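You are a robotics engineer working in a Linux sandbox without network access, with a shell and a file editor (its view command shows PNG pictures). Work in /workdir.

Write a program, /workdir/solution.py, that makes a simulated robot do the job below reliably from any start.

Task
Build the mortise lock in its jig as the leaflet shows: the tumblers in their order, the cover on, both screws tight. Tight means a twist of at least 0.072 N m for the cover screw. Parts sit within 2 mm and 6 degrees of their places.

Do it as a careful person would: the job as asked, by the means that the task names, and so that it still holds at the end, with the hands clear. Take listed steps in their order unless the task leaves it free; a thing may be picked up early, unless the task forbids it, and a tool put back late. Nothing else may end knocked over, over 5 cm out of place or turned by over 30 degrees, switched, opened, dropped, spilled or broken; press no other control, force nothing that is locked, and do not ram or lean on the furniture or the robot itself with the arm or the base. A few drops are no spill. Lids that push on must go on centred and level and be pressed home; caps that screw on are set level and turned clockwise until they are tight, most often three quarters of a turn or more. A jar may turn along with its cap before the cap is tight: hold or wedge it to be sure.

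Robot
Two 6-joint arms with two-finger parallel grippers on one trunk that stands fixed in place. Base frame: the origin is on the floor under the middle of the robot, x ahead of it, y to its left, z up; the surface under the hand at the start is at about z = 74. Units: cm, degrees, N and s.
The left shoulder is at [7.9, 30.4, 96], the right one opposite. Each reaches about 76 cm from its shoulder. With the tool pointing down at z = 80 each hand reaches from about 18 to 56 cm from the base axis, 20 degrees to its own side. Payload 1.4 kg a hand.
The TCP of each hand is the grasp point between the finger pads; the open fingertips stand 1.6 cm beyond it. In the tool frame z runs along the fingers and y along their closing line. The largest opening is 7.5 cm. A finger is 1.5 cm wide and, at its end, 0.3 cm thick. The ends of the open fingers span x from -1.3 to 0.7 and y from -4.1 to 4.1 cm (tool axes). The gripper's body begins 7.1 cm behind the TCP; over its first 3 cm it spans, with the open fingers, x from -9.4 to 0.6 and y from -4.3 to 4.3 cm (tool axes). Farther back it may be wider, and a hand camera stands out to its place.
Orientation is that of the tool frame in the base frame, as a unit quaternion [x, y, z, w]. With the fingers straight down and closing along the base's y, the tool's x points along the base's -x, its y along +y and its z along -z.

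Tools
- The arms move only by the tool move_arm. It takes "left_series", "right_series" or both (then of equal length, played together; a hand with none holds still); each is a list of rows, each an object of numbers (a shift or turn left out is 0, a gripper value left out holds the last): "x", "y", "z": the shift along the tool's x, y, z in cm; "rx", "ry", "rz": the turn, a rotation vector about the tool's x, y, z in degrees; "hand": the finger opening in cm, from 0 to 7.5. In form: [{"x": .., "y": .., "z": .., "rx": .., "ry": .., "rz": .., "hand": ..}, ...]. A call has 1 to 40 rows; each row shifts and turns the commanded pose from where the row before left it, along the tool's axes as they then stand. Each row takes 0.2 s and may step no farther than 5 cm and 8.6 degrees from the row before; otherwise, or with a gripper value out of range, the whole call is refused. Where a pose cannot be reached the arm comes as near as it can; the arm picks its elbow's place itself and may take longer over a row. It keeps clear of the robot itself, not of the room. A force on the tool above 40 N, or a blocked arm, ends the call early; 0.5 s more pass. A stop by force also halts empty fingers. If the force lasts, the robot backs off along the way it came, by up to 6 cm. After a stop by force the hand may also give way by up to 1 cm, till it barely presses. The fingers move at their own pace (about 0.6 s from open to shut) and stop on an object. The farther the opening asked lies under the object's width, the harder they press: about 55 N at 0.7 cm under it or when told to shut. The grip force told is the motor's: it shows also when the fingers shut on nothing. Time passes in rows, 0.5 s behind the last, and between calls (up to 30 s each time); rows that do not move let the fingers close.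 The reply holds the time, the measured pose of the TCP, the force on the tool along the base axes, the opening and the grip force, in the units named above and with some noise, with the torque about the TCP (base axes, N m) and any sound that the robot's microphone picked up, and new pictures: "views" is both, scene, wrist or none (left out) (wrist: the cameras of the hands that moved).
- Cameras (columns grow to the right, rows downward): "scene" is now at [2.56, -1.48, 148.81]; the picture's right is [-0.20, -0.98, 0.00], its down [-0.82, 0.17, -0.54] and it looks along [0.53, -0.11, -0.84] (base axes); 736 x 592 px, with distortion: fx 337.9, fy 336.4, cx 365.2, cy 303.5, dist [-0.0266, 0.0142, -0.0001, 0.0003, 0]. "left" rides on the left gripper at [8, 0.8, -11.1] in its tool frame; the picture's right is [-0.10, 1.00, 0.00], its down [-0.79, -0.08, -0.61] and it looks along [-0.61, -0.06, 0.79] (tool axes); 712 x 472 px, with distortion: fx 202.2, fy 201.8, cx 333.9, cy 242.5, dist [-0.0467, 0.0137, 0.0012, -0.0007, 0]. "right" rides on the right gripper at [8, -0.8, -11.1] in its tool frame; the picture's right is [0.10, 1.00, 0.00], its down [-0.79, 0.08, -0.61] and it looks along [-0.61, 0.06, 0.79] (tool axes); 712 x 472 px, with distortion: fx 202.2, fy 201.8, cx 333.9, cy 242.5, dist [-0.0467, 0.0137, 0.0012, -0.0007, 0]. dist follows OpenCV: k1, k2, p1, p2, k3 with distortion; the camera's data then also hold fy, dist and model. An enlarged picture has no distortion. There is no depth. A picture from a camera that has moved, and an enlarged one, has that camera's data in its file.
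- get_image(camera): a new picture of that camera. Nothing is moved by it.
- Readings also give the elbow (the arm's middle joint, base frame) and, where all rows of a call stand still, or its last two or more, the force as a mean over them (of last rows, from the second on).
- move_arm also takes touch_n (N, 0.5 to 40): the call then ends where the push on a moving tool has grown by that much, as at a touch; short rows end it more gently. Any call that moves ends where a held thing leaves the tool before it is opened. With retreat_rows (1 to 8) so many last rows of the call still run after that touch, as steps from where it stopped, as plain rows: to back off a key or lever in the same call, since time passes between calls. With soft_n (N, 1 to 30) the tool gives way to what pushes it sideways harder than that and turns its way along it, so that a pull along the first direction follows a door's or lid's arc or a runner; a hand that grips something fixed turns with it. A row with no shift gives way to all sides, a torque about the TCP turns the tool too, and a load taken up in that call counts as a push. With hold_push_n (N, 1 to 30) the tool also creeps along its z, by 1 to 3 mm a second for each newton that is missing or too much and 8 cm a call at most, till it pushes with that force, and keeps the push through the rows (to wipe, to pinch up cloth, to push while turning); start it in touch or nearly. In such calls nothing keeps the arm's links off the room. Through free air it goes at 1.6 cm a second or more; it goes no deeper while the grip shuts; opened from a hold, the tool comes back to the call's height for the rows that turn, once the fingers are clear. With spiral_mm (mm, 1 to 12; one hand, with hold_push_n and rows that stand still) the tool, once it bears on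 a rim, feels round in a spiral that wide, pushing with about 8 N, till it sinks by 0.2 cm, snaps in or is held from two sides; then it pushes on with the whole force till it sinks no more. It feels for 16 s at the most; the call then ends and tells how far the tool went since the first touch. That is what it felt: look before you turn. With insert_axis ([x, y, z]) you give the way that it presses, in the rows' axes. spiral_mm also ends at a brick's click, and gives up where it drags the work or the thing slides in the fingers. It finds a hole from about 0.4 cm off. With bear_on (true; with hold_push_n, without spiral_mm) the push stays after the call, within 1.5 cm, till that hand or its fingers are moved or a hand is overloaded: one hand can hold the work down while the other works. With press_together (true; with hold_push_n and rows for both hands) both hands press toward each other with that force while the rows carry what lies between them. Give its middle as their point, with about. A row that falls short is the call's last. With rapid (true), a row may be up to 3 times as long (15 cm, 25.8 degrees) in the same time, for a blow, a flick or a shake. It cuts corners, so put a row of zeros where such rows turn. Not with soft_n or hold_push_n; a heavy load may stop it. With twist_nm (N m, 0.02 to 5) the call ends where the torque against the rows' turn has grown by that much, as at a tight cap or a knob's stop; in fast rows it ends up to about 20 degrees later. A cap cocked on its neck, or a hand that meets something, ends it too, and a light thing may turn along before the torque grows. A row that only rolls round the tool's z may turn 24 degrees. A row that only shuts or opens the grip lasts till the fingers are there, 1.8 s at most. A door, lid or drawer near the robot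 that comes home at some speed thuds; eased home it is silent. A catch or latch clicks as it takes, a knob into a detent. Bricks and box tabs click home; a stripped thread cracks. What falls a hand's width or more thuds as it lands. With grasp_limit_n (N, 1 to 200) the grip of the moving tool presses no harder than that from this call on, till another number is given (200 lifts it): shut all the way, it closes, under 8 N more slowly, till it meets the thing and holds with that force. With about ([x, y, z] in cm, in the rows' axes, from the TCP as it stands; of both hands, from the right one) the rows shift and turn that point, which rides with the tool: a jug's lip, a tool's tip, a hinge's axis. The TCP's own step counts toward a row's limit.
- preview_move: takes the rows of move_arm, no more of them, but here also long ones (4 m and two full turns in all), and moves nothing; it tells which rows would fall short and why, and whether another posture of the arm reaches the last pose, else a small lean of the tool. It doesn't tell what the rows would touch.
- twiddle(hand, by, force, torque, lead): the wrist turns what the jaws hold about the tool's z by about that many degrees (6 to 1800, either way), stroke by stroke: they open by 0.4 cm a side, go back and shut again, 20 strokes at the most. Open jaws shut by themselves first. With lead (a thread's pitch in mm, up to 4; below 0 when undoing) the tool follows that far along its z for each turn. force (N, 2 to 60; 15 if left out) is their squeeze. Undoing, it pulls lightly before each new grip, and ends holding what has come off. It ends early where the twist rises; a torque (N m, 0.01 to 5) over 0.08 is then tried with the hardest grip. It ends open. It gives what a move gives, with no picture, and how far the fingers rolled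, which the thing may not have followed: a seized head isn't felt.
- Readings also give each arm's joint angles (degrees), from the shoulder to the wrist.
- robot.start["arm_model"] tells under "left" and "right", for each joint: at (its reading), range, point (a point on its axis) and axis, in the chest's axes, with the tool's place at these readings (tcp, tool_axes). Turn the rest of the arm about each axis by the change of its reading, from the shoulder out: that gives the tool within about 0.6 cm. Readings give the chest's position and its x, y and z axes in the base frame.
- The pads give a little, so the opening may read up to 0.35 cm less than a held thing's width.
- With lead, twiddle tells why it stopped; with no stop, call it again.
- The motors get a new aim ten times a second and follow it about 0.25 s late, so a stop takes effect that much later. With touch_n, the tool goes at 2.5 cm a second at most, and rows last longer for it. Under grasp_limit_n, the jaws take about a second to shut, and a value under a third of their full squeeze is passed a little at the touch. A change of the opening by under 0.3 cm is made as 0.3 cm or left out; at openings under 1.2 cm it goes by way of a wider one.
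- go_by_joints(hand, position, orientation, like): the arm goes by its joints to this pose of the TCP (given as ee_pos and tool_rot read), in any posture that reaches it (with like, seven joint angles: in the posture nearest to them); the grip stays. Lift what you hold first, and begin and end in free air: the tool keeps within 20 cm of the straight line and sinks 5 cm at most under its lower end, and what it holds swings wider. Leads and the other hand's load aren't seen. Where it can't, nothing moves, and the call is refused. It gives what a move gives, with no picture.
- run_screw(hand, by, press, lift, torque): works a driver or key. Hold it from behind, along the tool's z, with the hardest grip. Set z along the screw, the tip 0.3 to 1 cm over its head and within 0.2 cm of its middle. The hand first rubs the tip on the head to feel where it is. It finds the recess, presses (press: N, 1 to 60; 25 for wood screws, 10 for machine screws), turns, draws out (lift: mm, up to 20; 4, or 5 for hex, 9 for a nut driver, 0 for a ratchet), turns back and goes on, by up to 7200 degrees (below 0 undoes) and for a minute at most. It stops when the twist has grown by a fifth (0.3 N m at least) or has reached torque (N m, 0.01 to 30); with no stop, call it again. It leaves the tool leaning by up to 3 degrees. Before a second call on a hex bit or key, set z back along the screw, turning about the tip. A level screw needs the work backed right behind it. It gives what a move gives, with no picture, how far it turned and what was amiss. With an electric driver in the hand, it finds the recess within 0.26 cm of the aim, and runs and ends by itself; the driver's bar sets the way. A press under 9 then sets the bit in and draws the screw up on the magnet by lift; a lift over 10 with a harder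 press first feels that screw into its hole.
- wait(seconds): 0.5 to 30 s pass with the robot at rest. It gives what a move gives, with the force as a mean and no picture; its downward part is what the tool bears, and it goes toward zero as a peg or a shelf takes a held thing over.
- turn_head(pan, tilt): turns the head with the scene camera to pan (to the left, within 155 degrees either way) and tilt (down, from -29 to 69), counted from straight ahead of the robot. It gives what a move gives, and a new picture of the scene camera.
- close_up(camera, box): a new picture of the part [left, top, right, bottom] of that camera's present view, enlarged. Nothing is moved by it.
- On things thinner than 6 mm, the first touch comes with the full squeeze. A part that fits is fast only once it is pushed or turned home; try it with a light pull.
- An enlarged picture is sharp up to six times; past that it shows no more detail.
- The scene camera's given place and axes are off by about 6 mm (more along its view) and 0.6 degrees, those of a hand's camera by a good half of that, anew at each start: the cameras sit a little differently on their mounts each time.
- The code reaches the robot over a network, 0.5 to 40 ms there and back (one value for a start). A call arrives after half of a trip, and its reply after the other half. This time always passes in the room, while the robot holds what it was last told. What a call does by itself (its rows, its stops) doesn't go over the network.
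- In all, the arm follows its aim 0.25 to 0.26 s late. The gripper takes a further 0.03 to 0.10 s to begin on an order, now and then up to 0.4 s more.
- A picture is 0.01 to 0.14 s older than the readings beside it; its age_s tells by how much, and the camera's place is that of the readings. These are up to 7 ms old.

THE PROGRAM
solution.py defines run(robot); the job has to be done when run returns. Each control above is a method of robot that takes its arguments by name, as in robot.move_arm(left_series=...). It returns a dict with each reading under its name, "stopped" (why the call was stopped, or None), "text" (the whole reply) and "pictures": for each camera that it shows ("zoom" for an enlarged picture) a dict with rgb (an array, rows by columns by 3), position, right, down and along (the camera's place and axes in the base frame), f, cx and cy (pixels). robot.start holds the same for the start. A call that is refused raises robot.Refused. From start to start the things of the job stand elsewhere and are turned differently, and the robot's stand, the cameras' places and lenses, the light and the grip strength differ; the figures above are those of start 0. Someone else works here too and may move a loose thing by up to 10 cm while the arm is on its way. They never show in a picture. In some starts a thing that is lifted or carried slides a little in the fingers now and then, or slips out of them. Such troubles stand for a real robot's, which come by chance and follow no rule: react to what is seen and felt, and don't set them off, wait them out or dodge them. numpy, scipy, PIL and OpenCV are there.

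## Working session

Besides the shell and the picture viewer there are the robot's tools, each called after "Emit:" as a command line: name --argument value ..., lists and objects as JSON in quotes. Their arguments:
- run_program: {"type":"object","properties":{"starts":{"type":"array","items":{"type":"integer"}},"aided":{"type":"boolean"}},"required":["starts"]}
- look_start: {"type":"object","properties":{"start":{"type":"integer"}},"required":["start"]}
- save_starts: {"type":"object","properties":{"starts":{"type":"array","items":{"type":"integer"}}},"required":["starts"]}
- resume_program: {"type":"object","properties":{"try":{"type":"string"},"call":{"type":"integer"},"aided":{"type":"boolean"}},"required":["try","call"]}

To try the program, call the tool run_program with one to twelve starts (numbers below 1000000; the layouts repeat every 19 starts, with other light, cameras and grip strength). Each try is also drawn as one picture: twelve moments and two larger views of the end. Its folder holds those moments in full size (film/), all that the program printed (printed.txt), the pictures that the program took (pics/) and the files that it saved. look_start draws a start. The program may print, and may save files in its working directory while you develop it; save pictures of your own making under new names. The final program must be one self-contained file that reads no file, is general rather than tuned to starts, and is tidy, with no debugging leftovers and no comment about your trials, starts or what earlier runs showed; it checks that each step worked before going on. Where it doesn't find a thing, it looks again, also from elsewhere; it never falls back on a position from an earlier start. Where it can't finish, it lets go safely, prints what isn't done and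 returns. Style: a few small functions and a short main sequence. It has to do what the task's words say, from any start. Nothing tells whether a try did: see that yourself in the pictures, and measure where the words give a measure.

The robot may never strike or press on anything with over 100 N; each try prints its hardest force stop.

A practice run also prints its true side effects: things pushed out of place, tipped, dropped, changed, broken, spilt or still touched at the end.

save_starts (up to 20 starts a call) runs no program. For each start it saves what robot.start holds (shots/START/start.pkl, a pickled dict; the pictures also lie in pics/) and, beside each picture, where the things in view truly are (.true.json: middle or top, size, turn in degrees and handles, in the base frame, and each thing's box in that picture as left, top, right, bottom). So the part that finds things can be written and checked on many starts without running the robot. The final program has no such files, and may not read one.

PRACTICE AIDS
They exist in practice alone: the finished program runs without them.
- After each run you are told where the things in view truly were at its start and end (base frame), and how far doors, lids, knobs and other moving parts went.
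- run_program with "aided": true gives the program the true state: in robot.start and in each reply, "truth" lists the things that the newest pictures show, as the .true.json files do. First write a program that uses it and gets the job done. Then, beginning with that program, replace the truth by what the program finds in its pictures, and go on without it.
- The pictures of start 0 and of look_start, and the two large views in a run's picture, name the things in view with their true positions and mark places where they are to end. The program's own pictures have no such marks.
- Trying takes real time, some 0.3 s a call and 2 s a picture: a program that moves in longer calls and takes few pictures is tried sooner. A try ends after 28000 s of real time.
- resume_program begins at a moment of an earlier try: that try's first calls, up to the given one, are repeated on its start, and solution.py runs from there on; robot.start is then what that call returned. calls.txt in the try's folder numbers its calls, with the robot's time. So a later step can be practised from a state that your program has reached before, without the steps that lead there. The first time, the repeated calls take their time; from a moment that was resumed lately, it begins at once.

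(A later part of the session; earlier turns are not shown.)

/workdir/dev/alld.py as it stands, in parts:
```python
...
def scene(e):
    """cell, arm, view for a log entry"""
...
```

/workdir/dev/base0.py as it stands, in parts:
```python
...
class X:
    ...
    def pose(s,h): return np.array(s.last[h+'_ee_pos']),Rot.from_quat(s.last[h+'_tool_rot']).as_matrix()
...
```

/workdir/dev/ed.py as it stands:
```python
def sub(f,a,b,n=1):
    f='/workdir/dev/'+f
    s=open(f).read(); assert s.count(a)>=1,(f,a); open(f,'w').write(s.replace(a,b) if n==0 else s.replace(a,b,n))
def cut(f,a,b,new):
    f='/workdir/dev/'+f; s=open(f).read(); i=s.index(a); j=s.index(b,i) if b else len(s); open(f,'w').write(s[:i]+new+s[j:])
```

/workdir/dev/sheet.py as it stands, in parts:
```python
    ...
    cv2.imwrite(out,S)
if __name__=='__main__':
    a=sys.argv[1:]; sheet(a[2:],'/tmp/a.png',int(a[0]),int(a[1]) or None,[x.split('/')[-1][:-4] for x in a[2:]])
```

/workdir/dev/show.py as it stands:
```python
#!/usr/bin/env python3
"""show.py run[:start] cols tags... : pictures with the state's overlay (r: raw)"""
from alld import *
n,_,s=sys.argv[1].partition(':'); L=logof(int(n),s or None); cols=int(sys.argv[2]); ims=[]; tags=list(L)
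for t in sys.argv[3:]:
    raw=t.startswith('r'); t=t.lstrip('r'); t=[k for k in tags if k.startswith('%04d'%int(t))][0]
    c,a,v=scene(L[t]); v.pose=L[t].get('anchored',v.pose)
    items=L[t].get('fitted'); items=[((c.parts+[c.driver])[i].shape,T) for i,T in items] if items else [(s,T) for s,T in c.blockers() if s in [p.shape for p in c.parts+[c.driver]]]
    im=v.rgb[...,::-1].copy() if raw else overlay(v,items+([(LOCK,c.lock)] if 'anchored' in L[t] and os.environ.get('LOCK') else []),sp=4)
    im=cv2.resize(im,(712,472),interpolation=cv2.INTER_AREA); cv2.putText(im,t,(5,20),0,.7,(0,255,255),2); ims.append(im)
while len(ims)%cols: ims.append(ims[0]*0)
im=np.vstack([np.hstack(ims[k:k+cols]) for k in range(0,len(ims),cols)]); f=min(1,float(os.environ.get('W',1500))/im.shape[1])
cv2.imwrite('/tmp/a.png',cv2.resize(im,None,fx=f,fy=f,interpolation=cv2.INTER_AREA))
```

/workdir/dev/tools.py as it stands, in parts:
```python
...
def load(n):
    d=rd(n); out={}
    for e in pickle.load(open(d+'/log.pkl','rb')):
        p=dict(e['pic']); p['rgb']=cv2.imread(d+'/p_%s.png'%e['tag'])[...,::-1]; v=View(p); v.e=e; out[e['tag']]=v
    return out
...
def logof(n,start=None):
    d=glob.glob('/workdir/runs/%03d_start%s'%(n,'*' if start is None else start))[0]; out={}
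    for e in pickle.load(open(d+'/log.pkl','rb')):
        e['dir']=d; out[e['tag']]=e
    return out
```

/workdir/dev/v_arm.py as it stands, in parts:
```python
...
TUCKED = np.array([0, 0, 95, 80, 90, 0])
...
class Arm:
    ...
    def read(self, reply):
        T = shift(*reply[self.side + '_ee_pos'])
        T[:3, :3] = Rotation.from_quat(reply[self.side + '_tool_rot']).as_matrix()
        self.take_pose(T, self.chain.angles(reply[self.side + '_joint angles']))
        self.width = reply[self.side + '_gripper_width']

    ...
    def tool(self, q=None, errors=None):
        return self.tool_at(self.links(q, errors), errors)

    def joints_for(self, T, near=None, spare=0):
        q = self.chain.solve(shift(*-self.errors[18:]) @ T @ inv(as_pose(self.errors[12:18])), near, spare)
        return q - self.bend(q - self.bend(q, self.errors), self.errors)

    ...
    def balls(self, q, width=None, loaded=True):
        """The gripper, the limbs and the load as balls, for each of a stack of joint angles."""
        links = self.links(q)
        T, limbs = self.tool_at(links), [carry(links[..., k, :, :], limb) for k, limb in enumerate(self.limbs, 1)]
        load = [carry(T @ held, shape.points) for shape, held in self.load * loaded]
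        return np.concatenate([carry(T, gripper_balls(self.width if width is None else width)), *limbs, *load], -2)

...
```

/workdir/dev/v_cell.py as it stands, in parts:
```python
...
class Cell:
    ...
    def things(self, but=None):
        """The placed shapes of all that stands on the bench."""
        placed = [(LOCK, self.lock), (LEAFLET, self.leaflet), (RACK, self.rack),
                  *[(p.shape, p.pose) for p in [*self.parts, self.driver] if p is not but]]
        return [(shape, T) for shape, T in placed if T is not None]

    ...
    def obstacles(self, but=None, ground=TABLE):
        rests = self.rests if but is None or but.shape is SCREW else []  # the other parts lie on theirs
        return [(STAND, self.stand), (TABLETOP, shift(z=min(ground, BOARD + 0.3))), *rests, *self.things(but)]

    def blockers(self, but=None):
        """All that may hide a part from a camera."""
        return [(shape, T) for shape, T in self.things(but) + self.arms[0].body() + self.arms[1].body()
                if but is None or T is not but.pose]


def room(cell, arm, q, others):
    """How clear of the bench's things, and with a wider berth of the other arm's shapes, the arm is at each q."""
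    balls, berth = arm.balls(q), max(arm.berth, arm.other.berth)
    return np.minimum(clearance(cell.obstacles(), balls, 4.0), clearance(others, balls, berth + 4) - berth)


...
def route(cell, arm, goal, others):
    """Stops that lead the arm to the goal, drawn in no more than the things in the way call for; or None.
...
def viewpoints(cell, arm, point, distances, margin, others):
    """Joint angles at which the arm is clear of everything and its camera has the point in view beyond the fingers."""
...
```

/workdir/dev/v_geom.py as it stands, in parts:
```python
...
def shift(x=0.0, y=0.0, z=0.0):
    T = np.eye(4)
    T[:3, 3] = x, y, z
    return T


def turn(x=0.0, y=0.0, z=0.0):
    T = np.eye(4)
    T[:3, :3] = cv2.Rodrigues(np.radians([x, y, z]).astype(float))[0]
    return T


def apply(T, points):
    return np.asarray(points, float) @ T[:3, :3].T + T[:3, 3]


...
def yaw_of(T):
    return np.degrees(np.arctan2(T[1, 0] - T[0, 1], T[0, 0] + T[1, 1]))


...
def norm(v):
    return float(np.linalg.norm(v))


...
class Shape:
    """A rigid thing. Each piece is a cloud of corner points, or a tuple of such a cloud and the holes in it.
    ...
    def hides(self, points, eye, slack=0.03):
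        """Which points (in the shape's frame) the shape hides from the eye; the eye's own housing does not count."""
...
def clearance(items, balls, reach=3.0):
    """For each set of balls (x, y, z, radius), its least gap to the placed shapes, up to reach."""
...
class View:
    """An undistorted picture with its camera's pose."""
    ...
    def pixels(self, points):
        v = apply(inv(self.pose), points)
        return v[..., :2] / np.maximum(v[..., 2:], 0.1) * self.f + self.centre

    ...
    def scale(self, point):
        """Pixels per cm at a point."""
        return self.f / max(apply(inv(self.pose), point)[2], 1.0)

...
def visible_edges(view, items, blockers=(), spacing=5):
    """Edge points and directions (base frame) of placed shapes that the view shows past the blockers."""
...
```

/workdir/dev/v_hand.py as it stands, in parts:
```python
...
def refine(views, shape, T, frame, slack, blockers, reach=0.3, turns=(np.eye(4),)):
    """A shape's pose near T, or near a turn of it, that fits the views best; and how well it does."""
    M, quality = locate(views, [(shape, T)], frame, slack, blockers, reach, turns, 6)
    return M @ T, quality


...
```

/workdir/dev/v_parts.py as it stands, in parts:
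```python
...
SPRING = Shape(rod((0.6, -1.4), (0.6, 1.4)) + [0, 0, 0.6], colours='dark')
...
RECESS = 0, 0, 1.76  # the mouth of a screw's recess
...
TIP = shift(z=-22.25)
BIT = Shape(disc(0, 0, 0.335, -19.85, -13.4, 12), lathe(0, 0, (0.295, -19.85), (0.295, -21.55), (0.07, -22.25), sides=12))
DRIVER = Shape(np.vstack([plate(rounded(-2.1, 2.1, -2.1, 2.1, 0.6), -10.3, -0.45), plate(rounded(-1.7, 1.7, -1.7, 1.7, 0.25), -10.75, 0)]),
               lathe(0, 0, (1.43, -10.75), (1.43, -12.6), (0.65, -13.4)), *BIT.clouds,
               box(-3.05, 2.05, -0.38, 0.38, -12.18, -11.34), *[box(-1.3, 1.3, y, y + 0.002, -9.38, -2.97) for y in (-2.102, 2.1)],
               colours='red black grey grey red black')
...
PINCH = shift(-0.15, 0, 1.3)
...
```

```bash
cd /workdir/dev; cat > t45.py <<'E'
from alld import *
import alld
alld.say=lambda *a: None
np.set_printoptions(precision=2,suppress=True,linewidth=200)
L=logof(68,'139')
cell,other,v=scene(L['0681l']); arm=other.other
screw=cell.screws[0]; head=apply(screw.pose,RECESS)
print('head',head,'lock',cell.lock[:3,3],'q',arm.q,other.q, 'tool',arm.tool()[:3,3])
marks=np.linspace(head - [0, 0, 0.3], head + [0, 0, 4], 5); q=arm.q
point, body = marks.mean(0), arm.body(q)
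options = viewpoints(cell, other, point, (17, 21, 26, 32, 39), 1.0, body + arm.body())
eyes = (other.tool(options) @ other.eye)[:, :3, 3]
sights, own = eyes - point, L['0681l']['anchored'][:3,3] - point
seen = np.mean([~np.any([shape.hides(apply(inv(T), eyes), apply(inv(T), mark)) for shape, T in body[:7] + cell.things()], 0) for mark in marks], 0)
distance = np.linalg.norm(sights, axis=1)
worth = seen * np.linalg.norm(np.cross(sights, own), axis=1) * (0.3 + (sights[:, 2] / distance).clip(0, 0.65)) / distance ** 1.7
print(len(options))
for k in np.argsort(-worth)[:25]:
    print(sights[k],seen[k],'%.2f'%worth[k],options[k],route(cell,other,options[k],arm.body()) is not None)
print('leaflet',cell.leaflet[:3,3], yaw_of(cell.leaflet))
print(room(cell,other,other.q,arm.body()), clearance(arm.body(),other.balls(other.q),20))
E
python3 t45.py; ./show.py 68:139 2 678 681 r683 679 2>&1 | tail -1 || true;  ./show.py 68:139 2 681 r683 679 674
```

```text
head [41.07 12.39 77.86] lock [44.85  4.48 75.05] q [ 58.34  37.27  67.85  30.82 124.63  34.19] [   5.61   41.25   58.75   81.37  104.01 -104.13] tool [41.51 12.47 96.56]
51
[-26.92  15.77  23.4 ] 1.0 2.06 [ -2.84 -28.79 129.02  53.32  82.9  -10.55] False
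[-19.91  24.02  23.4 ] 1.0 1.93 [ 10.65 -11.73 118.12  48.08  99.79  18.52] False
[-14.43  24.74  14.28] 1.0 1.92 [ 14.56 -14.67 140.29   6.03 127.27  26.28] False
[-22.03  19.92  11.9 ] 1.0 1.86 [  3.85 -33.22 151.23  39.37 146.46  59.98] False
[-9.57 26.82 14.59] 1.0 1.85 [ 15.97   3.74 116.65  56.2  150.02  82.35] False
[-12.33  26.26  13.5 ] 1.0 1.84 [ 11.73  -0.04 128.62  17.45 117.94  32.48] False
[-32.85  11.79  17.41] 1.0 1.83 [-46.88 -60.46 147.77  52.06  42.5  -36.47] False
[-29.95  17.54  17.78] 1.0 1.82 [ -7.29 -65.16 150.4   39.55 109.19  12.08] False
[-12.79  27.38  24.66] 1.0 1.80 [ 14.07  -5.09 107.11  45.07 119.35  34.63] False
[-29.6   18.52  17.38] 1.0 1.80 [ -8.84 -51.05 148.51  42.37 104.44  15.67] False
[-26.84  22.31  17.41] 1.0 1.77 [ 19.76 -52.33 149.9   28.78 115.17  16.16] False
[-32.09  14.86  16.45] 1.0 1.77 [-13.37 -55.88 151.27  44.92  72.94 -16.31] False
[-5.1  28.18 14.28] 1.0 1.75 [ 15.96   8.52 115.25  23.75 142.36  48.24] False
[-22.15  26.73  17.78] 1.0 1.74 [ 27.15 -27.84 134.71  55.26 147.81  65.59] False
[-10.49  29.38  23.4 ] 1.0 1.73 [ 12.78   8.69  97.7   53.55 109.71  39.08] False
[-13.15  22.83  28.75] 1.0 1.71 [ 5.02 11.6  86.7  70.11 93.37 15.06] False
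[-21.48  27.52  17.38] 1.0 1.71 [ 18.45 -22.48 134.41  51.1  131.24  61.07] False
[-25.07  24.94  16.45] 1.0 1.71 [ 20.32 -31.89 144.48  29.41 110.66  22.77] False
[ 0.16 25.6  19.2 ] 1.0 1.70 [  2.36  28.03  81.24  54.23 113.28  48.68] False
[-2.61 28.9  13.5 ] 1.0 1.67 [ 11.26  19.78 103.25  34.19 128.37  52.43] False
[-17.58  30.15  17.41] 1.0 1.67 [ 29.49 -17.65 132.78  26.27 138.26  40.29] False
[-33.54  13.63  14.5 ] 1.0 1.66 [-52.48 -74.65 158.38  39.06  87.33  -0.75] False
[-11.91  22.43   5.58] 1.0 1.65 [  8.29   4.5  148.8  -24.33 122.24  21.66] False
[ 1.02 28.63 14.26] 1.0 1.62 [  9.56  29.06  86.51  77.76 134.41 104.04] False
[-26.85  24.28  14.5 ] 1.0 1.62 [ 27.83 -30.56 142.81  85.39 149.31 106.17] False
leaflet [57.65 13.5  73.96] 1.6598033558324699
1.2832581260771123 5
IndexError: list index out of range
```

View /tmp/a.png

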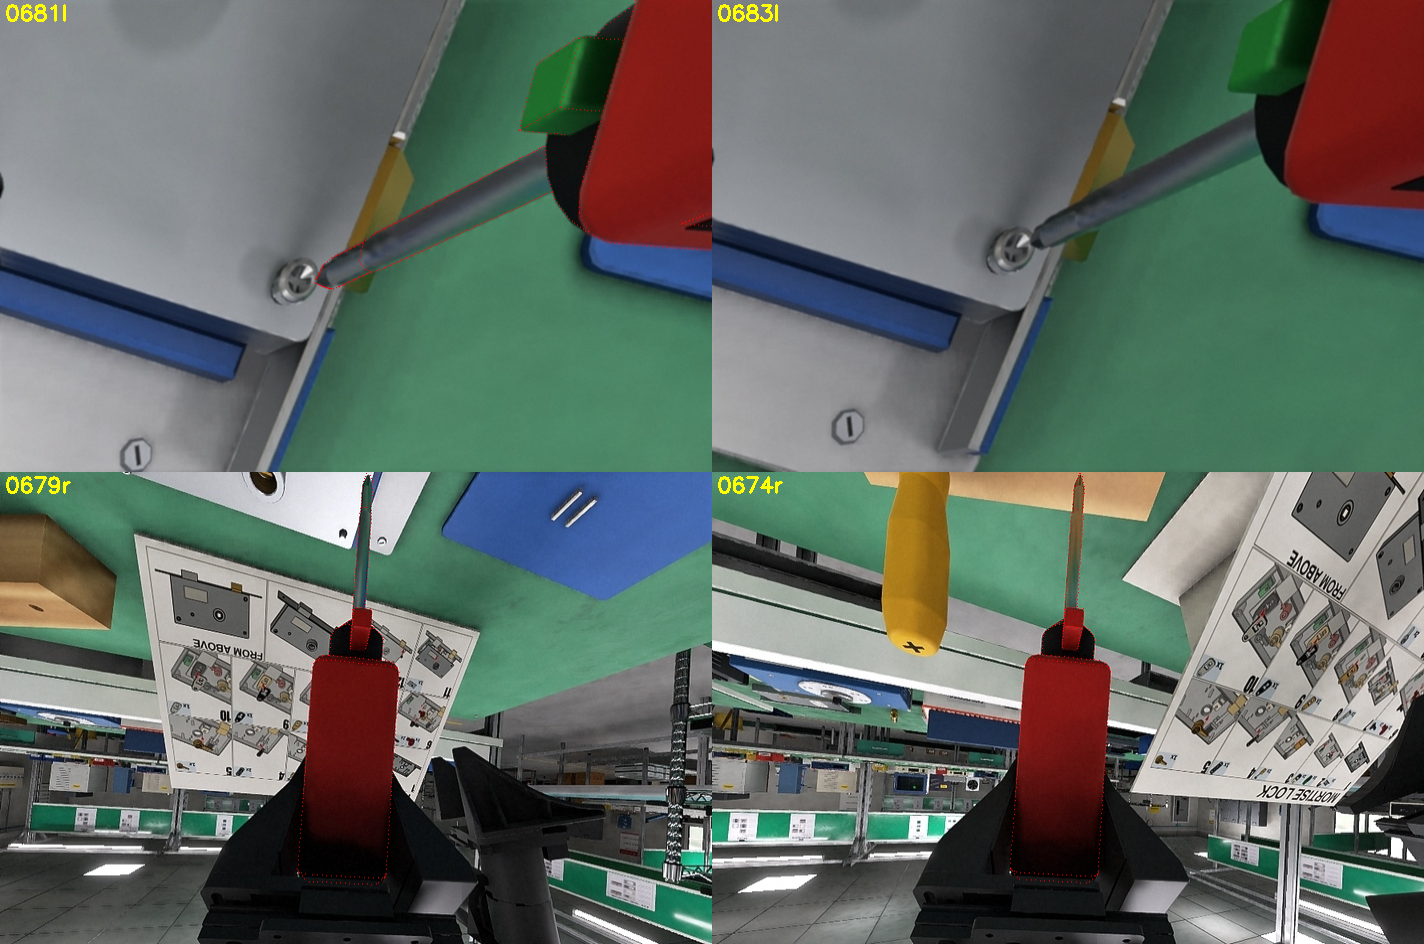

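```bash
cd /workdir/dev; cat >> t45.py <<'E'
print()
arm,others=other,arm.body()
def ex2(arm,q):
    inward, T = np.array([0, 1, 1, 1, 1, 0]), arm.tool(q)
    backed = arm.joints_for(np.array([shift(z=6) @ T, T @ shift(z=-9)]), q, 4.5)
    backed=[*backed,q+np.eye(6)[0]*np.sign(arm.parked[0])*15]
    return [(cost + share, p, p + share * inward * (TUCKED - p))
            for cost, p, shares in [(0, q, (0, 0.2, 0.5, 1)), *[(0.8, p, (0.3, 1)) for p in backed if np.isfinite(p).all()]]
            for share in shares]
goal=options[np.argmax(worth)]
for c,*out in ex2(arm,arm.q):
    stops=np.array([arm.q,*out,goal]); path = np.vstack([np.linspace(p, q, int(np.abs(q - p).max() / 3) + 2) for p, q in zip(stops, stops[1:])])
    balls=arm.balls(path); print(c,clearance(cell.obstacles(), balls, 3.0)[::2].round(1)[:14], clearance(others, balls, 6.0)[::2].round(1)[:14])
E
python3 t45.py | tail -12
```

```text
[-11.91  22.43   5.58] 1.0 1.65 [  8.29   4.5  148.8  -24.33 122.24  21.66] False
[ 1.02 28.63 14.26] 1.0 1.62 [  9.56  29.06  86.51  77.76 134.41 104.04] False
[-26.85  24.28  14.5 ] 1.0 1.62 [ 27.83 -30.56 142.81  85.39 149.31 106.17] False
leaflet [57.65 13.5  73.96] 1.6598033558324699
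1.2832581260771123 5

0 [3. 3. 3. 3. 3. 3. 3. 3. 3. 3. 3. 3. 3. 3.] [ 5.8  5.8  5.8  4.8  2.6 -0.2  0.6  0.5  0.7 -0.  -0.5  1.1  3.7  4.5]
0.2 [3. 3. 3. 3. 3. 3. 3. 3. 3. 3. 3. 3. 3. 3.] [ 5.8  5.8  5.8  5.3  2.5 -0.   0.8  1.   0.4 -0.3 -0.8  0.   2.4  4.6]
0.5 [3. 3. 3. 3. 3. 3. 3. 3. 3. 3. 3. 3. 3. 3.] [ 5.8  5.8  5.8  3.9  1.5  0.8  0.7  1.1  0.1 -0.6 -1.1 -1.5  0.1  2.2]
1 [3. 3. 3. 3. 3. 3. 3. 3. 3. 3. 3. 3. 3. 3.] [ 5.8  5.8  5.8  3.9  1.5  1.   1.4  0.2 -0.6 -0.9 -1.4 -1.6 -1.1  0.3]
1.1 [3. 3. 3. 3. 3. 3. 3. 3. 3. 3. 3. 3. 3. 3.] [5.8 6.  6.  6.  6.  6.  6.  6.  6.  6.  5.6 4.2 3.  2.1]
1.8 [3. 3. 3. 3. 3. 3. 3. 3. 3. 3. 3. 3. 3. 3.] [5.8 6.  6.  6.  6.  6.  6.  6.  6.  6.  6.  6.  5.  3.8]
```

```bash
cd /workdir/dev; cat > /tmp/e1.py <<'E'
from ed import *
sub('v_cell.py','''    backed = arm.joints_for(np.array([shift(z=6) @ T, T @ shift(z=-9)]), q, 4.5)
''','''    backed = [*arm.joints_for(np.array([shift(z=6) @ T, T @ shift(z=-9)]), q, 4.5), q + 0.3 * (1 - inward) * (arm.parked - q)]
''')
E
PYTHONPATH=$PYTHONPATH:. python3 /tmp/e1.py; python3 t45.py | sed -n 3,12p
cat > t46.py <<'E'
from alld import *
import alld,re
alld.say=lambda *a: None
np.set_printoptions(precision=2,suppress=True,linewidth=200)
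NOSE=Shape(*DRIVER.clouds[1:4])
for d in sorted(glob.glob('/workdir/runs/068_start*')+glob.glob('/workdir/runs/056_start*'))[int(sys.argv[1])::2]:
    n,s=os.path.basename(d).split('_start'); L=logof(int(n),s)
    txt=open(d+'/log.txt').read().partition('===== driver')[2]
    pairs=list(dict.fromkeys(re.findall(r'refine (\d+l),(\d+l)',txt)))[:4]
    for t,u in pairs:
        c,a,v=scene(L[t]); v.pose=L[t]['anchored']; c2,b,w=scene(L[u]); w.pose=L[u]['anchored']
        arm=c2.arms[1]; driver=arm.tool()@arm.load[0][1]; row=[]
        for sh in DRIVER,NOSE,BIT:
            seen,q=max([refine([v,w], sh, driver, driver @ TIP, (0.5, 0.5, 0.4, 0.7, 0.7, 0.5), c2.things()+([] if sh is DRIVER else [(Shape(*DRIVER.clouds[:1],*DRIVER.clouds[4:5]),driver)]), reach) for reach in (0.8, 2)],key=lambda f:f[1])
            row.append((q,((seen-driver)@TIP)[:3,3]))
        tip=(driver@TIP)[:3,3]; e1,e2=v.pose[:3,3]-tip,w.pose[:3,3]-tip
        print(n,s,t,'%3.0f'%np.degrees(np.arccos(e1@e2/norm(e1)/norm(e2))),'q %.2f %.2f %.2f'%tuple(r[0] for r in row),row[0][1],row[1][1]-row[0][1],row[2][1]-row[0][1],flush=True)
E
export OMP_NUM_THREADS=1 OPENBLAS_NUM_THREADS=1; (python3 t46.py 0 > /tmp/o0 & python3 t46.py 1 > /tmp/o1; wait); cat /tmp/o0 /tmp/o1 | tr -s ' ' | sed 's/0\././g'
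```

```text
[-26.92  15.77  23.4 ] 1.0 2.06 [ -2.84 -28.79 129.02  53.32  82.9  -10.55] True
[-19.91  24.02  23.4 ] 1.0 1.93 [ 10.65 -11.73 118.12  48.08  99.79  18.52] True
[-14.43  24.74  14.28] 1.0 1.92 [ 14.56 -14.67 140.29   6.03 127.27  26.28] True
[-22.03  19.92  11.9 ] 1.0 1.86 [  3.85 -33.22 151.23  39.37 146.46  59.98] True
[-9.57 26.82 14.59] 1.0 1.85 [ 15.97   3.74 116.65  56.2  150.02  82.35] True
[-12.33  26.26  13.5 ] 1.0 1.84 [ 11.73  -0.04 128.62  17.45 117.94  32.48] True
[-32.85  11.79  17.41] 1.0 1.83 [-46.88 -60.46 147.77  52.06  42.5  -36.47] True
[-29.95  17.54  17.78] 1.0 1.82 [ -7.29 -65.16 150.4   39.55 109.19  12.08] True
[-12.79  27.38  24.66] 1.0 1.80 [ 14.07  -5.09 107.11  45.07 119.35  34.63] True
[-29.6   18.52  17.38] 1.0 1.80 [ -8.84 -51.05 148.51  42.37 104.44  15.67] True
056 118 0658l 59 q .88 .87 .88 [-.43 -.03 .12] [ . -. -.01] [-. -. .]
056 118 0671l 61 q .84 .83 .83 [ .58 .11 -.57] [ . -. -.01] [ . -. -.01]
056 118 0680l 40 q .77 .77 .77 [-.3 .19 .58] [-.01 . . ] [-. -. .01]
056 118 0694l 43 q .81 .81 .81 [-.05 .05 .19] [ . -. .] [ .01 -.01 -.07]
056 126 0777l 57 q .87 .88 .83 [-.41 .15 .16] [-. -. -.] [ . -. -.01]
056 126 0794l 62 q .85 .87 .84 [.11 .18 .22] [-.03 . -.07] [-.03 .01 -.04]
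056 126 0803l 50 q .86 .86 .85 [.03 .13 .16] [ . -. -.] [-. . -.01]
056 126 0817l 52 q .86 .86 .86 [-.16 .01 .14] [-. . -.01] [-. . -.01]
056 128 0718l 53 q .85 .83 .83 [-.41 .2 .42] [-. . -.02] [-. -. -.01]
056 128 0736l 58 q .85 .86 .85 [.07 .02 .08] [ . -. .] [ . -. .01]
056 128 0744l 43 q .86 .86 .86 [-.38 .16 .15] [ . -. .01] [-. . -.]
056 128 0764l 52 q .86 .85 .85 [ .34 .04 -.02] [ . -. .] [-. . -.01]
068 133 1207l 54 q .85 .85 .85 [-.7 .23 .4 ] [-. -. -.] [ . -. .]
068 133 1227l 51 q .84 .84 .84 [-.02 .07 .02] [ . . -.01] [-. . -.]
068 133 1235l 42 q .82 .81 .82 [.23 .17 .19] [. . .] [-. . -.]
068 133 1249l 42 q .83 .82 .83 [.04 .05 .08] [-. . -.01] [-. -. -.01]
068 136 0676l 67 q .83 .83 .84 [ .26 .02 -.12] [-. -. .] [-. -. .01]
068 136 0697l 66 q .82 .82 .81 [-.04 .12 .08] [ . -. -.] [-. -. .]
068 136 0706l 53 q .81 .82 .82 [-.06 .17 .14] [. . .01] [. . .01]
068 136 0731l 52 q .79 .79 .80 [-.13 .16 .39] [-. . -.] [ . -. .02]
068 140 0632l 66 q .87 .85 .86 [-.32 .03 .13] [ . -. .] [-. -. .01]
068 140 0651l 65 q .86 .85 .86 [.03 .14 .03] [. . .01] [ . -. .01]
068 140 0667l 65 q .86 .86 .87 [-.09 .03 .12] [-. . -.01] [ . -. -.01]
068 140 0676l 48 q .85 .84 .85 [ .42 .14 -.04] [-.01 .01 -.01] [-.01 .01 -. ]
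068 142 0570l 49 q .83 .83 .83 [-.33 .12 .2 ] [ . -. -.] [ . -. .]
068 142 0586l 48 q .84 .86 .84 [.06 .02 .01] [-. . -.] [-. -. -.01]
068 142 0594l 48 q .83 .83 .83 [.08 .13 .04] [ . -.01 . ] [. . .]
068 142 0610l 49 q .81 .80 .81 [.1 .07 .03] [ . -. -.] [-. -. -.01]
068 146 0701l 51 q .83 .82 .80 [ .1 -.16 .19] [-. . -.] [-.02 .02 .07]
068 146 0716l 51 q .85 .83 .80 [ .06 -.21 -.11] [ . . -.] [ .03 -.03 -.13]
068 146 0724l 36 q .82 .82 .82 [ .22 .39 -.01] [-. . -.] [-. -. .]
068 146 0738l 54 q .83 .82 .83 [-.02 -.07 .05] [-. -. .] [-. -. .01]
056 116 0768l 55 q .77 .83 .76 [ .06 -.18 .08] [-. . -.01] [-.03 .02 .04]
056 116 0793l 53 q .75 .82 .76 [-.04 .11 .1 ] [ . -. -.] [-.01 .01 .04]
056 116 0801l 38 q .76 .78 .77 [.04 .11 .04] [. . .01] [-. -. .]
056 116 0819l 57 q .76 .77 .76 [-.06 .07 .26] [ . -. .] [ . -. .]
056 119 1034l 52 q .83 .83 .82 [-.3 -.14 .24] [-. . .01] [-. .01 .02]
056 119 1046l 55 q .85 .85 .85 [ . -.08 .12] [-. . .] [ . -. .02]
056 119 1054l 45 q .87 .87 .87 [.21 .26 .07] [ . -. -.] [ . -. -.]
056 119 1072l 62 q .80 .81 .80 [-.03 .12 .18] [-. -. .] [ .01 -. -.09]
056 129 0698l 33 q .84 .85 .85 [-.01 -.21 .04] [-. .01 .01] [-. .01 .02]
056 129 0713l 34 q .87 .88 .87 [ .31 .03 -.7 ] [. . .] [-. -. .01]
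056 129 0722l 49 q .86 .86 .87 [.04 .14 .63] [-. -. .01] [-. -. .01]
056 129 0736l 49 q .74 .73 .73 [-.18 .02 .04] [-.01 .01 .01] [-.01 .01 .01]
068 134 0771l 70 q .80 .82 .80 [-.31 .3 -.01] [-.01 -. -. ] [-.03 .01 .11]
068 134 0791l 70 q .81 .84 .84 [.19 .29 .43] [-.01 -. -.01] [-.02 -. .01]
068 134 0801l 52 q .79 .77 .79 [.16 .26 . ] [-.01 -.01 .02] [-.02 .02 .13]
068 134 0814l 53 q .80 .83 .82 [.19 .12 .19] [-.01 -.01 -.01] [-.03 . .02]
068 139 0681l 0 q .45 .49 .46 [-.2 .21 .08] [ .12 -.15 -.04] [ .11 -.16 -.06]
068 139 0690l 0 q .46 .52 .51 [-.28 .13 .26] [ .13 -.05 -.14] [ .08 -.08 -.25]
068 139 0698l 0 q .50 .52 .50 [-.08 -.05 -.22] [.07 .05 .18] [.08 .06 .21]
068 139 0705l 0 q .48 .48 .46 [-.04 .01 .07] [-.02 -.01 -.04] [-.02 -.02 -.06]
068 141 0703l 54 q .77 .80 .82 [ .14 -.22 .15] [ . -.01 .03] [-.01 .02 .32]
068 141 0718l 61 q .77 .77 .81 [-.06 .36 .01] [-. . -.] [-. -. -.02]
068 141 0727l 34 q .84 .85 .85 [ .07 -.1 .23] [ . -. -.] [-. . -.01]
068 141 0744l 60 q .76 .76 .76 [-.16 . .29] [-. . -.01] [ . -. -.02]
068 144 0768l 66 q .79 .80 .81 [-.35 .08 .15] [ .01 . -.02] [.04 .04 .11]
068 144 0783l 66 q .85 .85 .74 [-.26 -.03 .22] [-.01 . -.03] [-.04 .01 -.17]
068 144 0793l 65 q .84 .83 .84 [ .15 .43 -.09] [-. . -.] [. . .]
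068 144 0817l 66 q .83 .83 .84 [-.14 .06 .15] [. . .01] [ . . -.]
068 151 0678l 54 q .80 .85 .78 [ .2 .07 -.05] [ . -. -.01] [-.01 .02 .06]
068 151 0696l 53 q .82 .83 .80 [-.04 .05 .08] [ . . -.01] [-.01 .02 .05]
068 151 0705l 42 q .81 .82 .81 [.19 .17 .14] [-. -. -.01] [ . -. .]
068 151 0725l 53 q .78 .79 .79 [-.05 .04 .13] [-. . .] [-. . .]
```

```bash
cd /workdir/dev; ./lg 068_start150 "^left_\|^right_\|^right j\|^chest\|^head\| lock [01]\|post_obs\|BLOCKED\|settle" | sed -n '/===== spring/,$p' | head -48 | cut -c1-130
```

```text
151 ===== spring
151 choose_move spring left w 1.2 pick h1 t24 place h-0 t24 e81
153 guesses ['1.26', '1.22', '1.12', '1.12', '1.10']
153 refine 0153l q .60 [-.03 -.02 -. .02 .15 1.41]
153 seated False [-5.81 19.61 -.54 -.46 2.07 -5.38]
153 noted False [ 5.96 -19.56 -.54 .49 -2.06 -5.38]
153 spot spring True [47.85 31.65 75.14] yaw 174 down [-.03 -.01 -1. ]
153 choose_move spring left w 1.2 pick h-6 t22 place h-0 t24 e81
157 at grasp [-.07 -.05 -.09]
158 grip 0 1.08 28.1
160 refine 0160l q .83 [.17 -.14 -.15 .34 4.66 -2.39]
164 refine 0163l,0164r q .70 [.1 -.01 -.12 .31 2.32 -.2 ]
169 refine 0168l,0169r q .72 [.08 -. -.03 .14 -.92 -.06]
173 refine 0172l,0173r q .68 [.04 .01 .54 .06 -6.78 .93]
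173 seated False [.23 -.11 1.54 -.03 -7.27 .7 ]
176 refine 0175l,0176r q .70 [.01 .02 .4 .07 -7.02 -.02]
176 seated False [.24 -.14 1.49 -.14 -7.86 .13]
179 refine 0178l,0179r q .69 [-.01 -.01 .05 -.11 -7.53 1.06]
179 seated False [.25 -.13 1.45 -.59 -8.26 1.17]
182 refine 0181l,0182r q .69 [.02 -.01 .03 -.03 -4.19 .4 ]
182 seated False [.1 -.04 1.43 -.3 -4.81 .54]
185 refine 0184l,0185r q .67 [.08 -. .02 .01 -4.49 .53]
185 seated False [.1 -.02 1.43 -.16 -4.8 .64]
185 reach:717 < move:722 < try_entry:1643 < lower_in:1651 < put_in:1693 < deliver:1919 < shift_part:1936 < fit_part:1951 < persist
186 grip 0 1.08 28.4
186 travel:1143 < put_in:1689 < deliver:1919 < shift_part:1929 < fit_part:1951 < persist:1974 Setback('the left arm cannot reach t
187 grip 0 1.08 28.8
188 STOPPED move_arm stopped in row 9 (left hand): the held thing left the tool; the commanded pose is now the measured one
left joints allow a turn about the tool's z of: [130.0, -110.0]
188 follow:693 < glide:712 < travel:1152 < put_down:1667 < set_aside:1682 < deliver:1917 < shift_part:1929 < fit_part:1951 < persi
189 grip 0 .0 11.4
208 refine 0207l,0208r q .60 [-2.55 7.57 1. -6.61 .57 6.67]
208 guesses ['1.47', '1.44', '1.41', '1.41', '1.36']
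208 refine 0207l,0208r q .77 [-.01 .03 -.55 .02 -.82 .76]
208 refine 0207l,0208r q .74 [-.48 1.17 -1.5 .63 .09 2.76]
208 refine 0207l,0208r q .44 [.27 -.82 -.25 1.29 1.64 4.07]
208 refine 0207l,0208r q .43 [-.77 .04 1.01 6.57 16.57 1.34]
208 refine 0207l,0208r q .39 [.38 -.79 .78 -7.34 -1.44 -.37]
208 refine 0207l,0208r q .43 [.32 -.61 .2 3.53 3.77 4.24]
208 seated False [-6.23 2.97 -.01 -6.05 .59 9.79]
208 noted False [-6.25 2.86 . -6.04 .56 9.8 ]
208 spot spring True [47.43 15.01 75.67] yaw 9 down [.02 .1 -.99]
208 choose_move spring None
213 refine 0212l,0213r q .68 [-2.34 .61 .04 -1. 4.36 -90.34]
213 guesses ['1.67', '1.65', '1.64', '1.62', '1.60']
213 refine 0212l,0213r q .81 [. -.01 .08 2.19 -.88 -.79]
213 refine 0212l,0213r q .68 [.01 . -.03 -.15 -.97 . ]
213 refine 0212l,0213r q .61 [-.4 .25 -.66 -.34 3.23 -8.93]
```

```bash
cd /workdir/dev; W=1500 ./show.py 68:150 3 153 160 163 164 168 169 172 173 175
```

```text
(no output)
```

View /tmp/a.png

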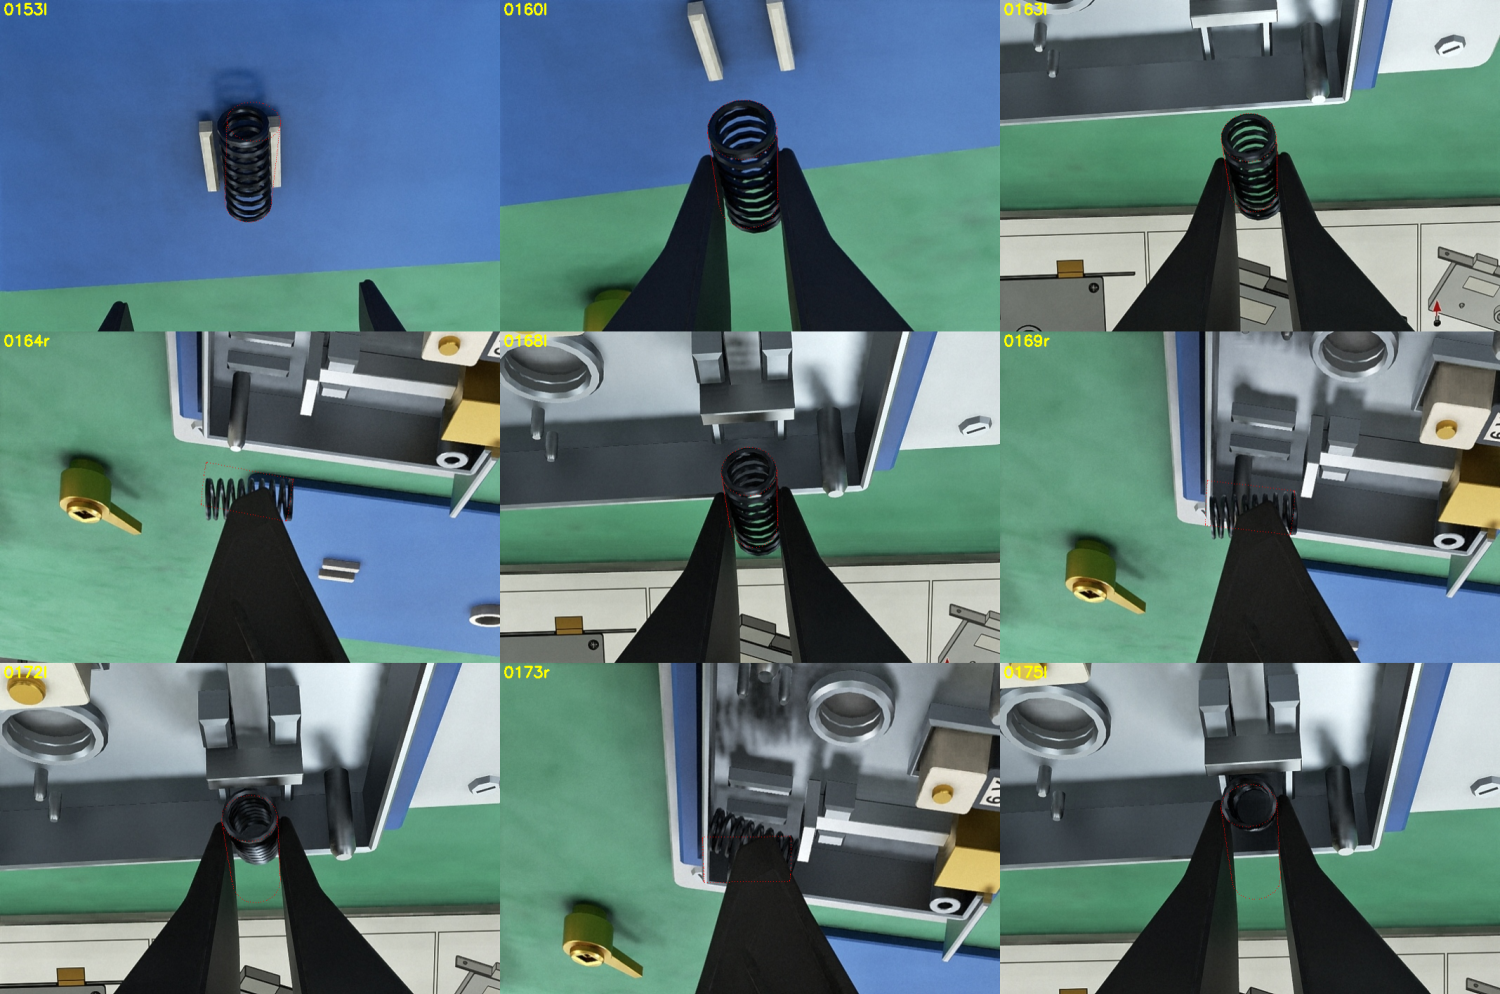

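```bash
cd /workdir/dev; cat > t47.py <<'E'
from alld import *
import alld,re,copy
alld.say=lambda *a: None
np.set_printoptions(precision=2,suppress=True,linewidth=200)
def filled(view, point, r):
    kernel = cv2.getStructuringElement(cv2.MORPH_ELLIPSE, (2 * int(r * view.scale(point)) + 1,) * 2)
    return View(dict(rgb=cv2.morphologyEx(view.rgb, cv2.MORPH_OPEN, kernel), f=view.f, cx=view.centre[0], cy=view.centre[1]), view.pose)
SIL=copy.copy(SPRING); SIL.crease=SPRING.crease&False
def cases(pat,k=0,m=1):
  for d in sorted(sum([glob.glob('/workdir/runs/%s_start*'%p) for p in pat],[]))[k::m]:
    n,s=os.path.basename(d).split('_start'); L=logof(int(n),s)
    txt=open(d+'/log.txt').read().partition('===== spring')[2].partition('===== foll')[0].partition('at grasp')[2]
    out=[]
    for tags in list(dict.fromkeys(re.findall(r'refine (\S+) q',txt))):
        views=[]
        for t in tags.split(','):
            c,a,v=scene(L[t]); v.pose=L[t].get('anchored',v.pose); views.append(v)
            if len(views)==1: arm0=a; tool=v.pose@inv(a.eye)
        out.append((tags,c,c.arms[arm0.side=='right'],tool,views))
    yield n,s,out
if __name__=='__main__':
  for n,s,out in cases(['056','068'],int(sys.argv[1]),2):
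    line=''
    for name,sh,r in ('old',SPRING,0),('fil',SPRING,.17),('sil',SIL,.17):
        held=out[0][2].load[0][1] if out and out[0][2].load else None; line+=' |'
        for k,(tags,c,arm,tool,views) in enumerate(out[:3]):
            if not arm.load: break
            bl=[(x,T) for x,T in c.blockers() if x is not SPRING]
            vs=[filled(v,(tool@held)[:3,3],r) for v in views] if r else views
            T,q=refine(vs,sh,tool@held,tool@PINCH,(0.15, 0.05, 0.15, 2, 5, 3),bl,.4,[turn(*tool[:3,1]*a) for a in ((0,-10,10) if k==0 else (0,))])
            held=inv(tool)@T; mid=apply(inv(PINCH)@held,SPRING.middle)
            line+=' %.2f(%3.0f %3.0f %3.0f)'%(q,100*mid[0],100*mid[2],np.degrees(np.arcsin(T[2,0])))
    print(n,s,line.replace('0.','.'),flush=True)
E
export OMP_NUM_THREADS=1 OPENBLAS_NUM_THREADS=1; (python3 t47.py 0 > /tmp/o0 & python3 t47.py 1 > /tmp/o1; wait); cat /tmp/o0 /tmp/o1
```

```text
056 105  | .54(-27  24   1) | .44( -3   1   2) | .44( -3   1   2)
056 118  | .87( 15  88 -10) .76(  6  89  -1) .78(  1  80   3) | .57( 14  76  -8) .61(  7  78   1) .55(  4  78   3) | .65( 13  77  -8) .66(  7  78   1) .59(  5  80   1)
056 126  | .88( 26 102   7) .82( 21 107  -0) .85( 14  99  -5) | .76( 30  96   8) .61( 25 109   2) .63( 15  99  -5) | .79( 31  96   8) .63( 24 110   2) .67( 15  98  -5)
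056 128  | .47( 34  31   0) | .48( 22  52   0) | .48( 22  52   0)
068 133  | .86( 46  45   2) .79( 54  33   1) .79( 55  33  -1) | .57( 45  49   2) .62( 54  34   0) .62( 54  33  -1) | .68( 44  51   1) .67( 53  34   0) .66( 54  34  -1)
068 136  | .87(  6  55   4) .78(  5  67   3) .74(  3  65  -1) | .55(  6  48   2) .58(  2  56  -0) .56( -1  57  -5) | .67(  4  51   2) .65(  2  57  -0) .61( -1  58  -5)
068 140  | .85( 22  46   5) .83(  5  62  -4) .79(  9  52   1) | .65( 22  48   6) .64( 10  62  -1) .64( 11  53   1) | .74( 20  51   5) .70( 10  62  -1) .72( 10  54   1)
068 142  | .84(  7  62  -5) .82( -2  69   2) .79( -3  69   0) | .64(  1  64  -3) .69( -2  67   2) .60(  4  72  -3) | .75(  1  65  -3) .75( -2  68   2) .66(  4  72  -3)
068 146  | .81( -9  56   7) | .67(-12  51   3) | .78(-12  52   3)
068 150  | .83(  2  51   6) .68(  2  56   2) .69(  4  57  -1) | .64( -6  54   3) .58( -5  40  -7) .58( -5  45  -8) | .76( -7  55   2) .60( -3  49  -3) .61( -5  44  -8)
056 116  | .49( -9  44   2) | .38(  5   9  -0) | .38(  5   9  -0)
056 119  | .68(-15  -3  -0) | .39( 14  23   1) | .39( 14  23   1)
056 127  | | |
056 129  | .88(  5  79  -8) .76(  4  81  -1) .75( -7  86  -2) | .57(  8  51  -3) .61( -1  68   6) .57( -2  69   7) | .72(  4  59  -3) .70( -3  70   6) .63( -1  69   6)
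068 134  | .83(-19  65  -7) .82(-17  50   4) .77(-17  50  -1) | .64(-14  46  -4) .73(-17  50   4) .63(-17  50  -0) | .74(-17  51  -3) .79(-17  51   4) .72(-18  51  -1)
068 139  | .83( 11  61  -6) .75( 18  48  -1) .72( 13  62  -5) | .66(  9  55  -3) .70( 17  42   1) .61( 18  40  -0) | .80(  8  57  -3) .76( 17  41   1) .67( 18  41   0)
068 141  | .86( 59  23   3) .79( 76  -2   0) .78( 76  -5  -0) | .61( 42   9 -11) .55( 68  -8  -4) .60( 74 -10  -3) | .71( 39   9 -13) .58( 67  -8  -5) .64( 74 -10  -3)
068 144  | .80( 12  54  11) .68( 15  48   1) .74( 11  72   3) | .63(  9  42   6) .59(  8  35  -7) .57( 10  39  -6) | .76(  7  44   6) .67(  8  36  -6) .62( 10  39  -6)
068 149  | .88( 30  63   9) .79( 25  59  -2) .78( 24  62  -0) | .62( 28  56   6) .63( 25  60  -2) .61( 25  60   0) | .73( 26  59   6) .71( 25  60  -2) .68( 24  62   0)
068 151  | .85( 32  65  -5) .74( 27  64   1) .78( 26  61   1) | .44( 22  18 -11) .45( 47 -12  -9) .52( 24  -4 -11) | .42( 21  40   5) .57( 17  58   7) .55( 20  58   4)
```

```bash
cd /workdir/dev; cat > t48.py <<'E'
from t47 import *
ims=[]
for n,s,out in cases(['068']):
    if s not in ('150','144','151','141'): continue
    held=out[0][2].load[0][1]
    for k,(tags,c,arm,tool,views) in enumerate(out[:2]):
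        bl=[(x,T) for x,T in c.blockers() if x is not SPRING]
        vs=[filled(v,(tool@held)[:3,3],.17) for v in views]
        T,q=refine(vs,SIL,tool@held,tool@PINCH,(0.15, 0.05, 0.15, 2, 5, 3),bl,.4,[turn(*tool[:3,1]*a) for a in ((0,-10,10) if k==0 else (0,))])
        held=inv(tool)@T
        if k==1:
          for v,w in zip(views,vs):
            for u in v,w:
                m=u.pixels(apply(T,SPRING.middle)); r=int(1.9*u.scale(T[:3,3]))
                im=u.rgb[...,::-1].copy(); im=(255*(im/255.)**.6).astype(np.uint8); f=370/(2*r)
                im=cv2.warpAffine(im,np.array([[f,0,-f*(m[0]-r)],[0,f,-f*(m[1]-r)]]),(370,370),flags=cv2.INTER_CUBIC)
                P,_=visible_edges(u,[(SIL,T)],bl,2)
                for p in (u.pixels(P)-m+r)*f: cv2.circle(im,(int(p[0]),int(p[1])),1,(0,0,255),-1)
                ims.append(im)
cv2.imwrite('/tmp/a.png',np.vstack([np.hstack(ims[k:k+4]) for k in range(0,len(ims),4)]))
E
python3 t48.py
```

```text
(no output)
```

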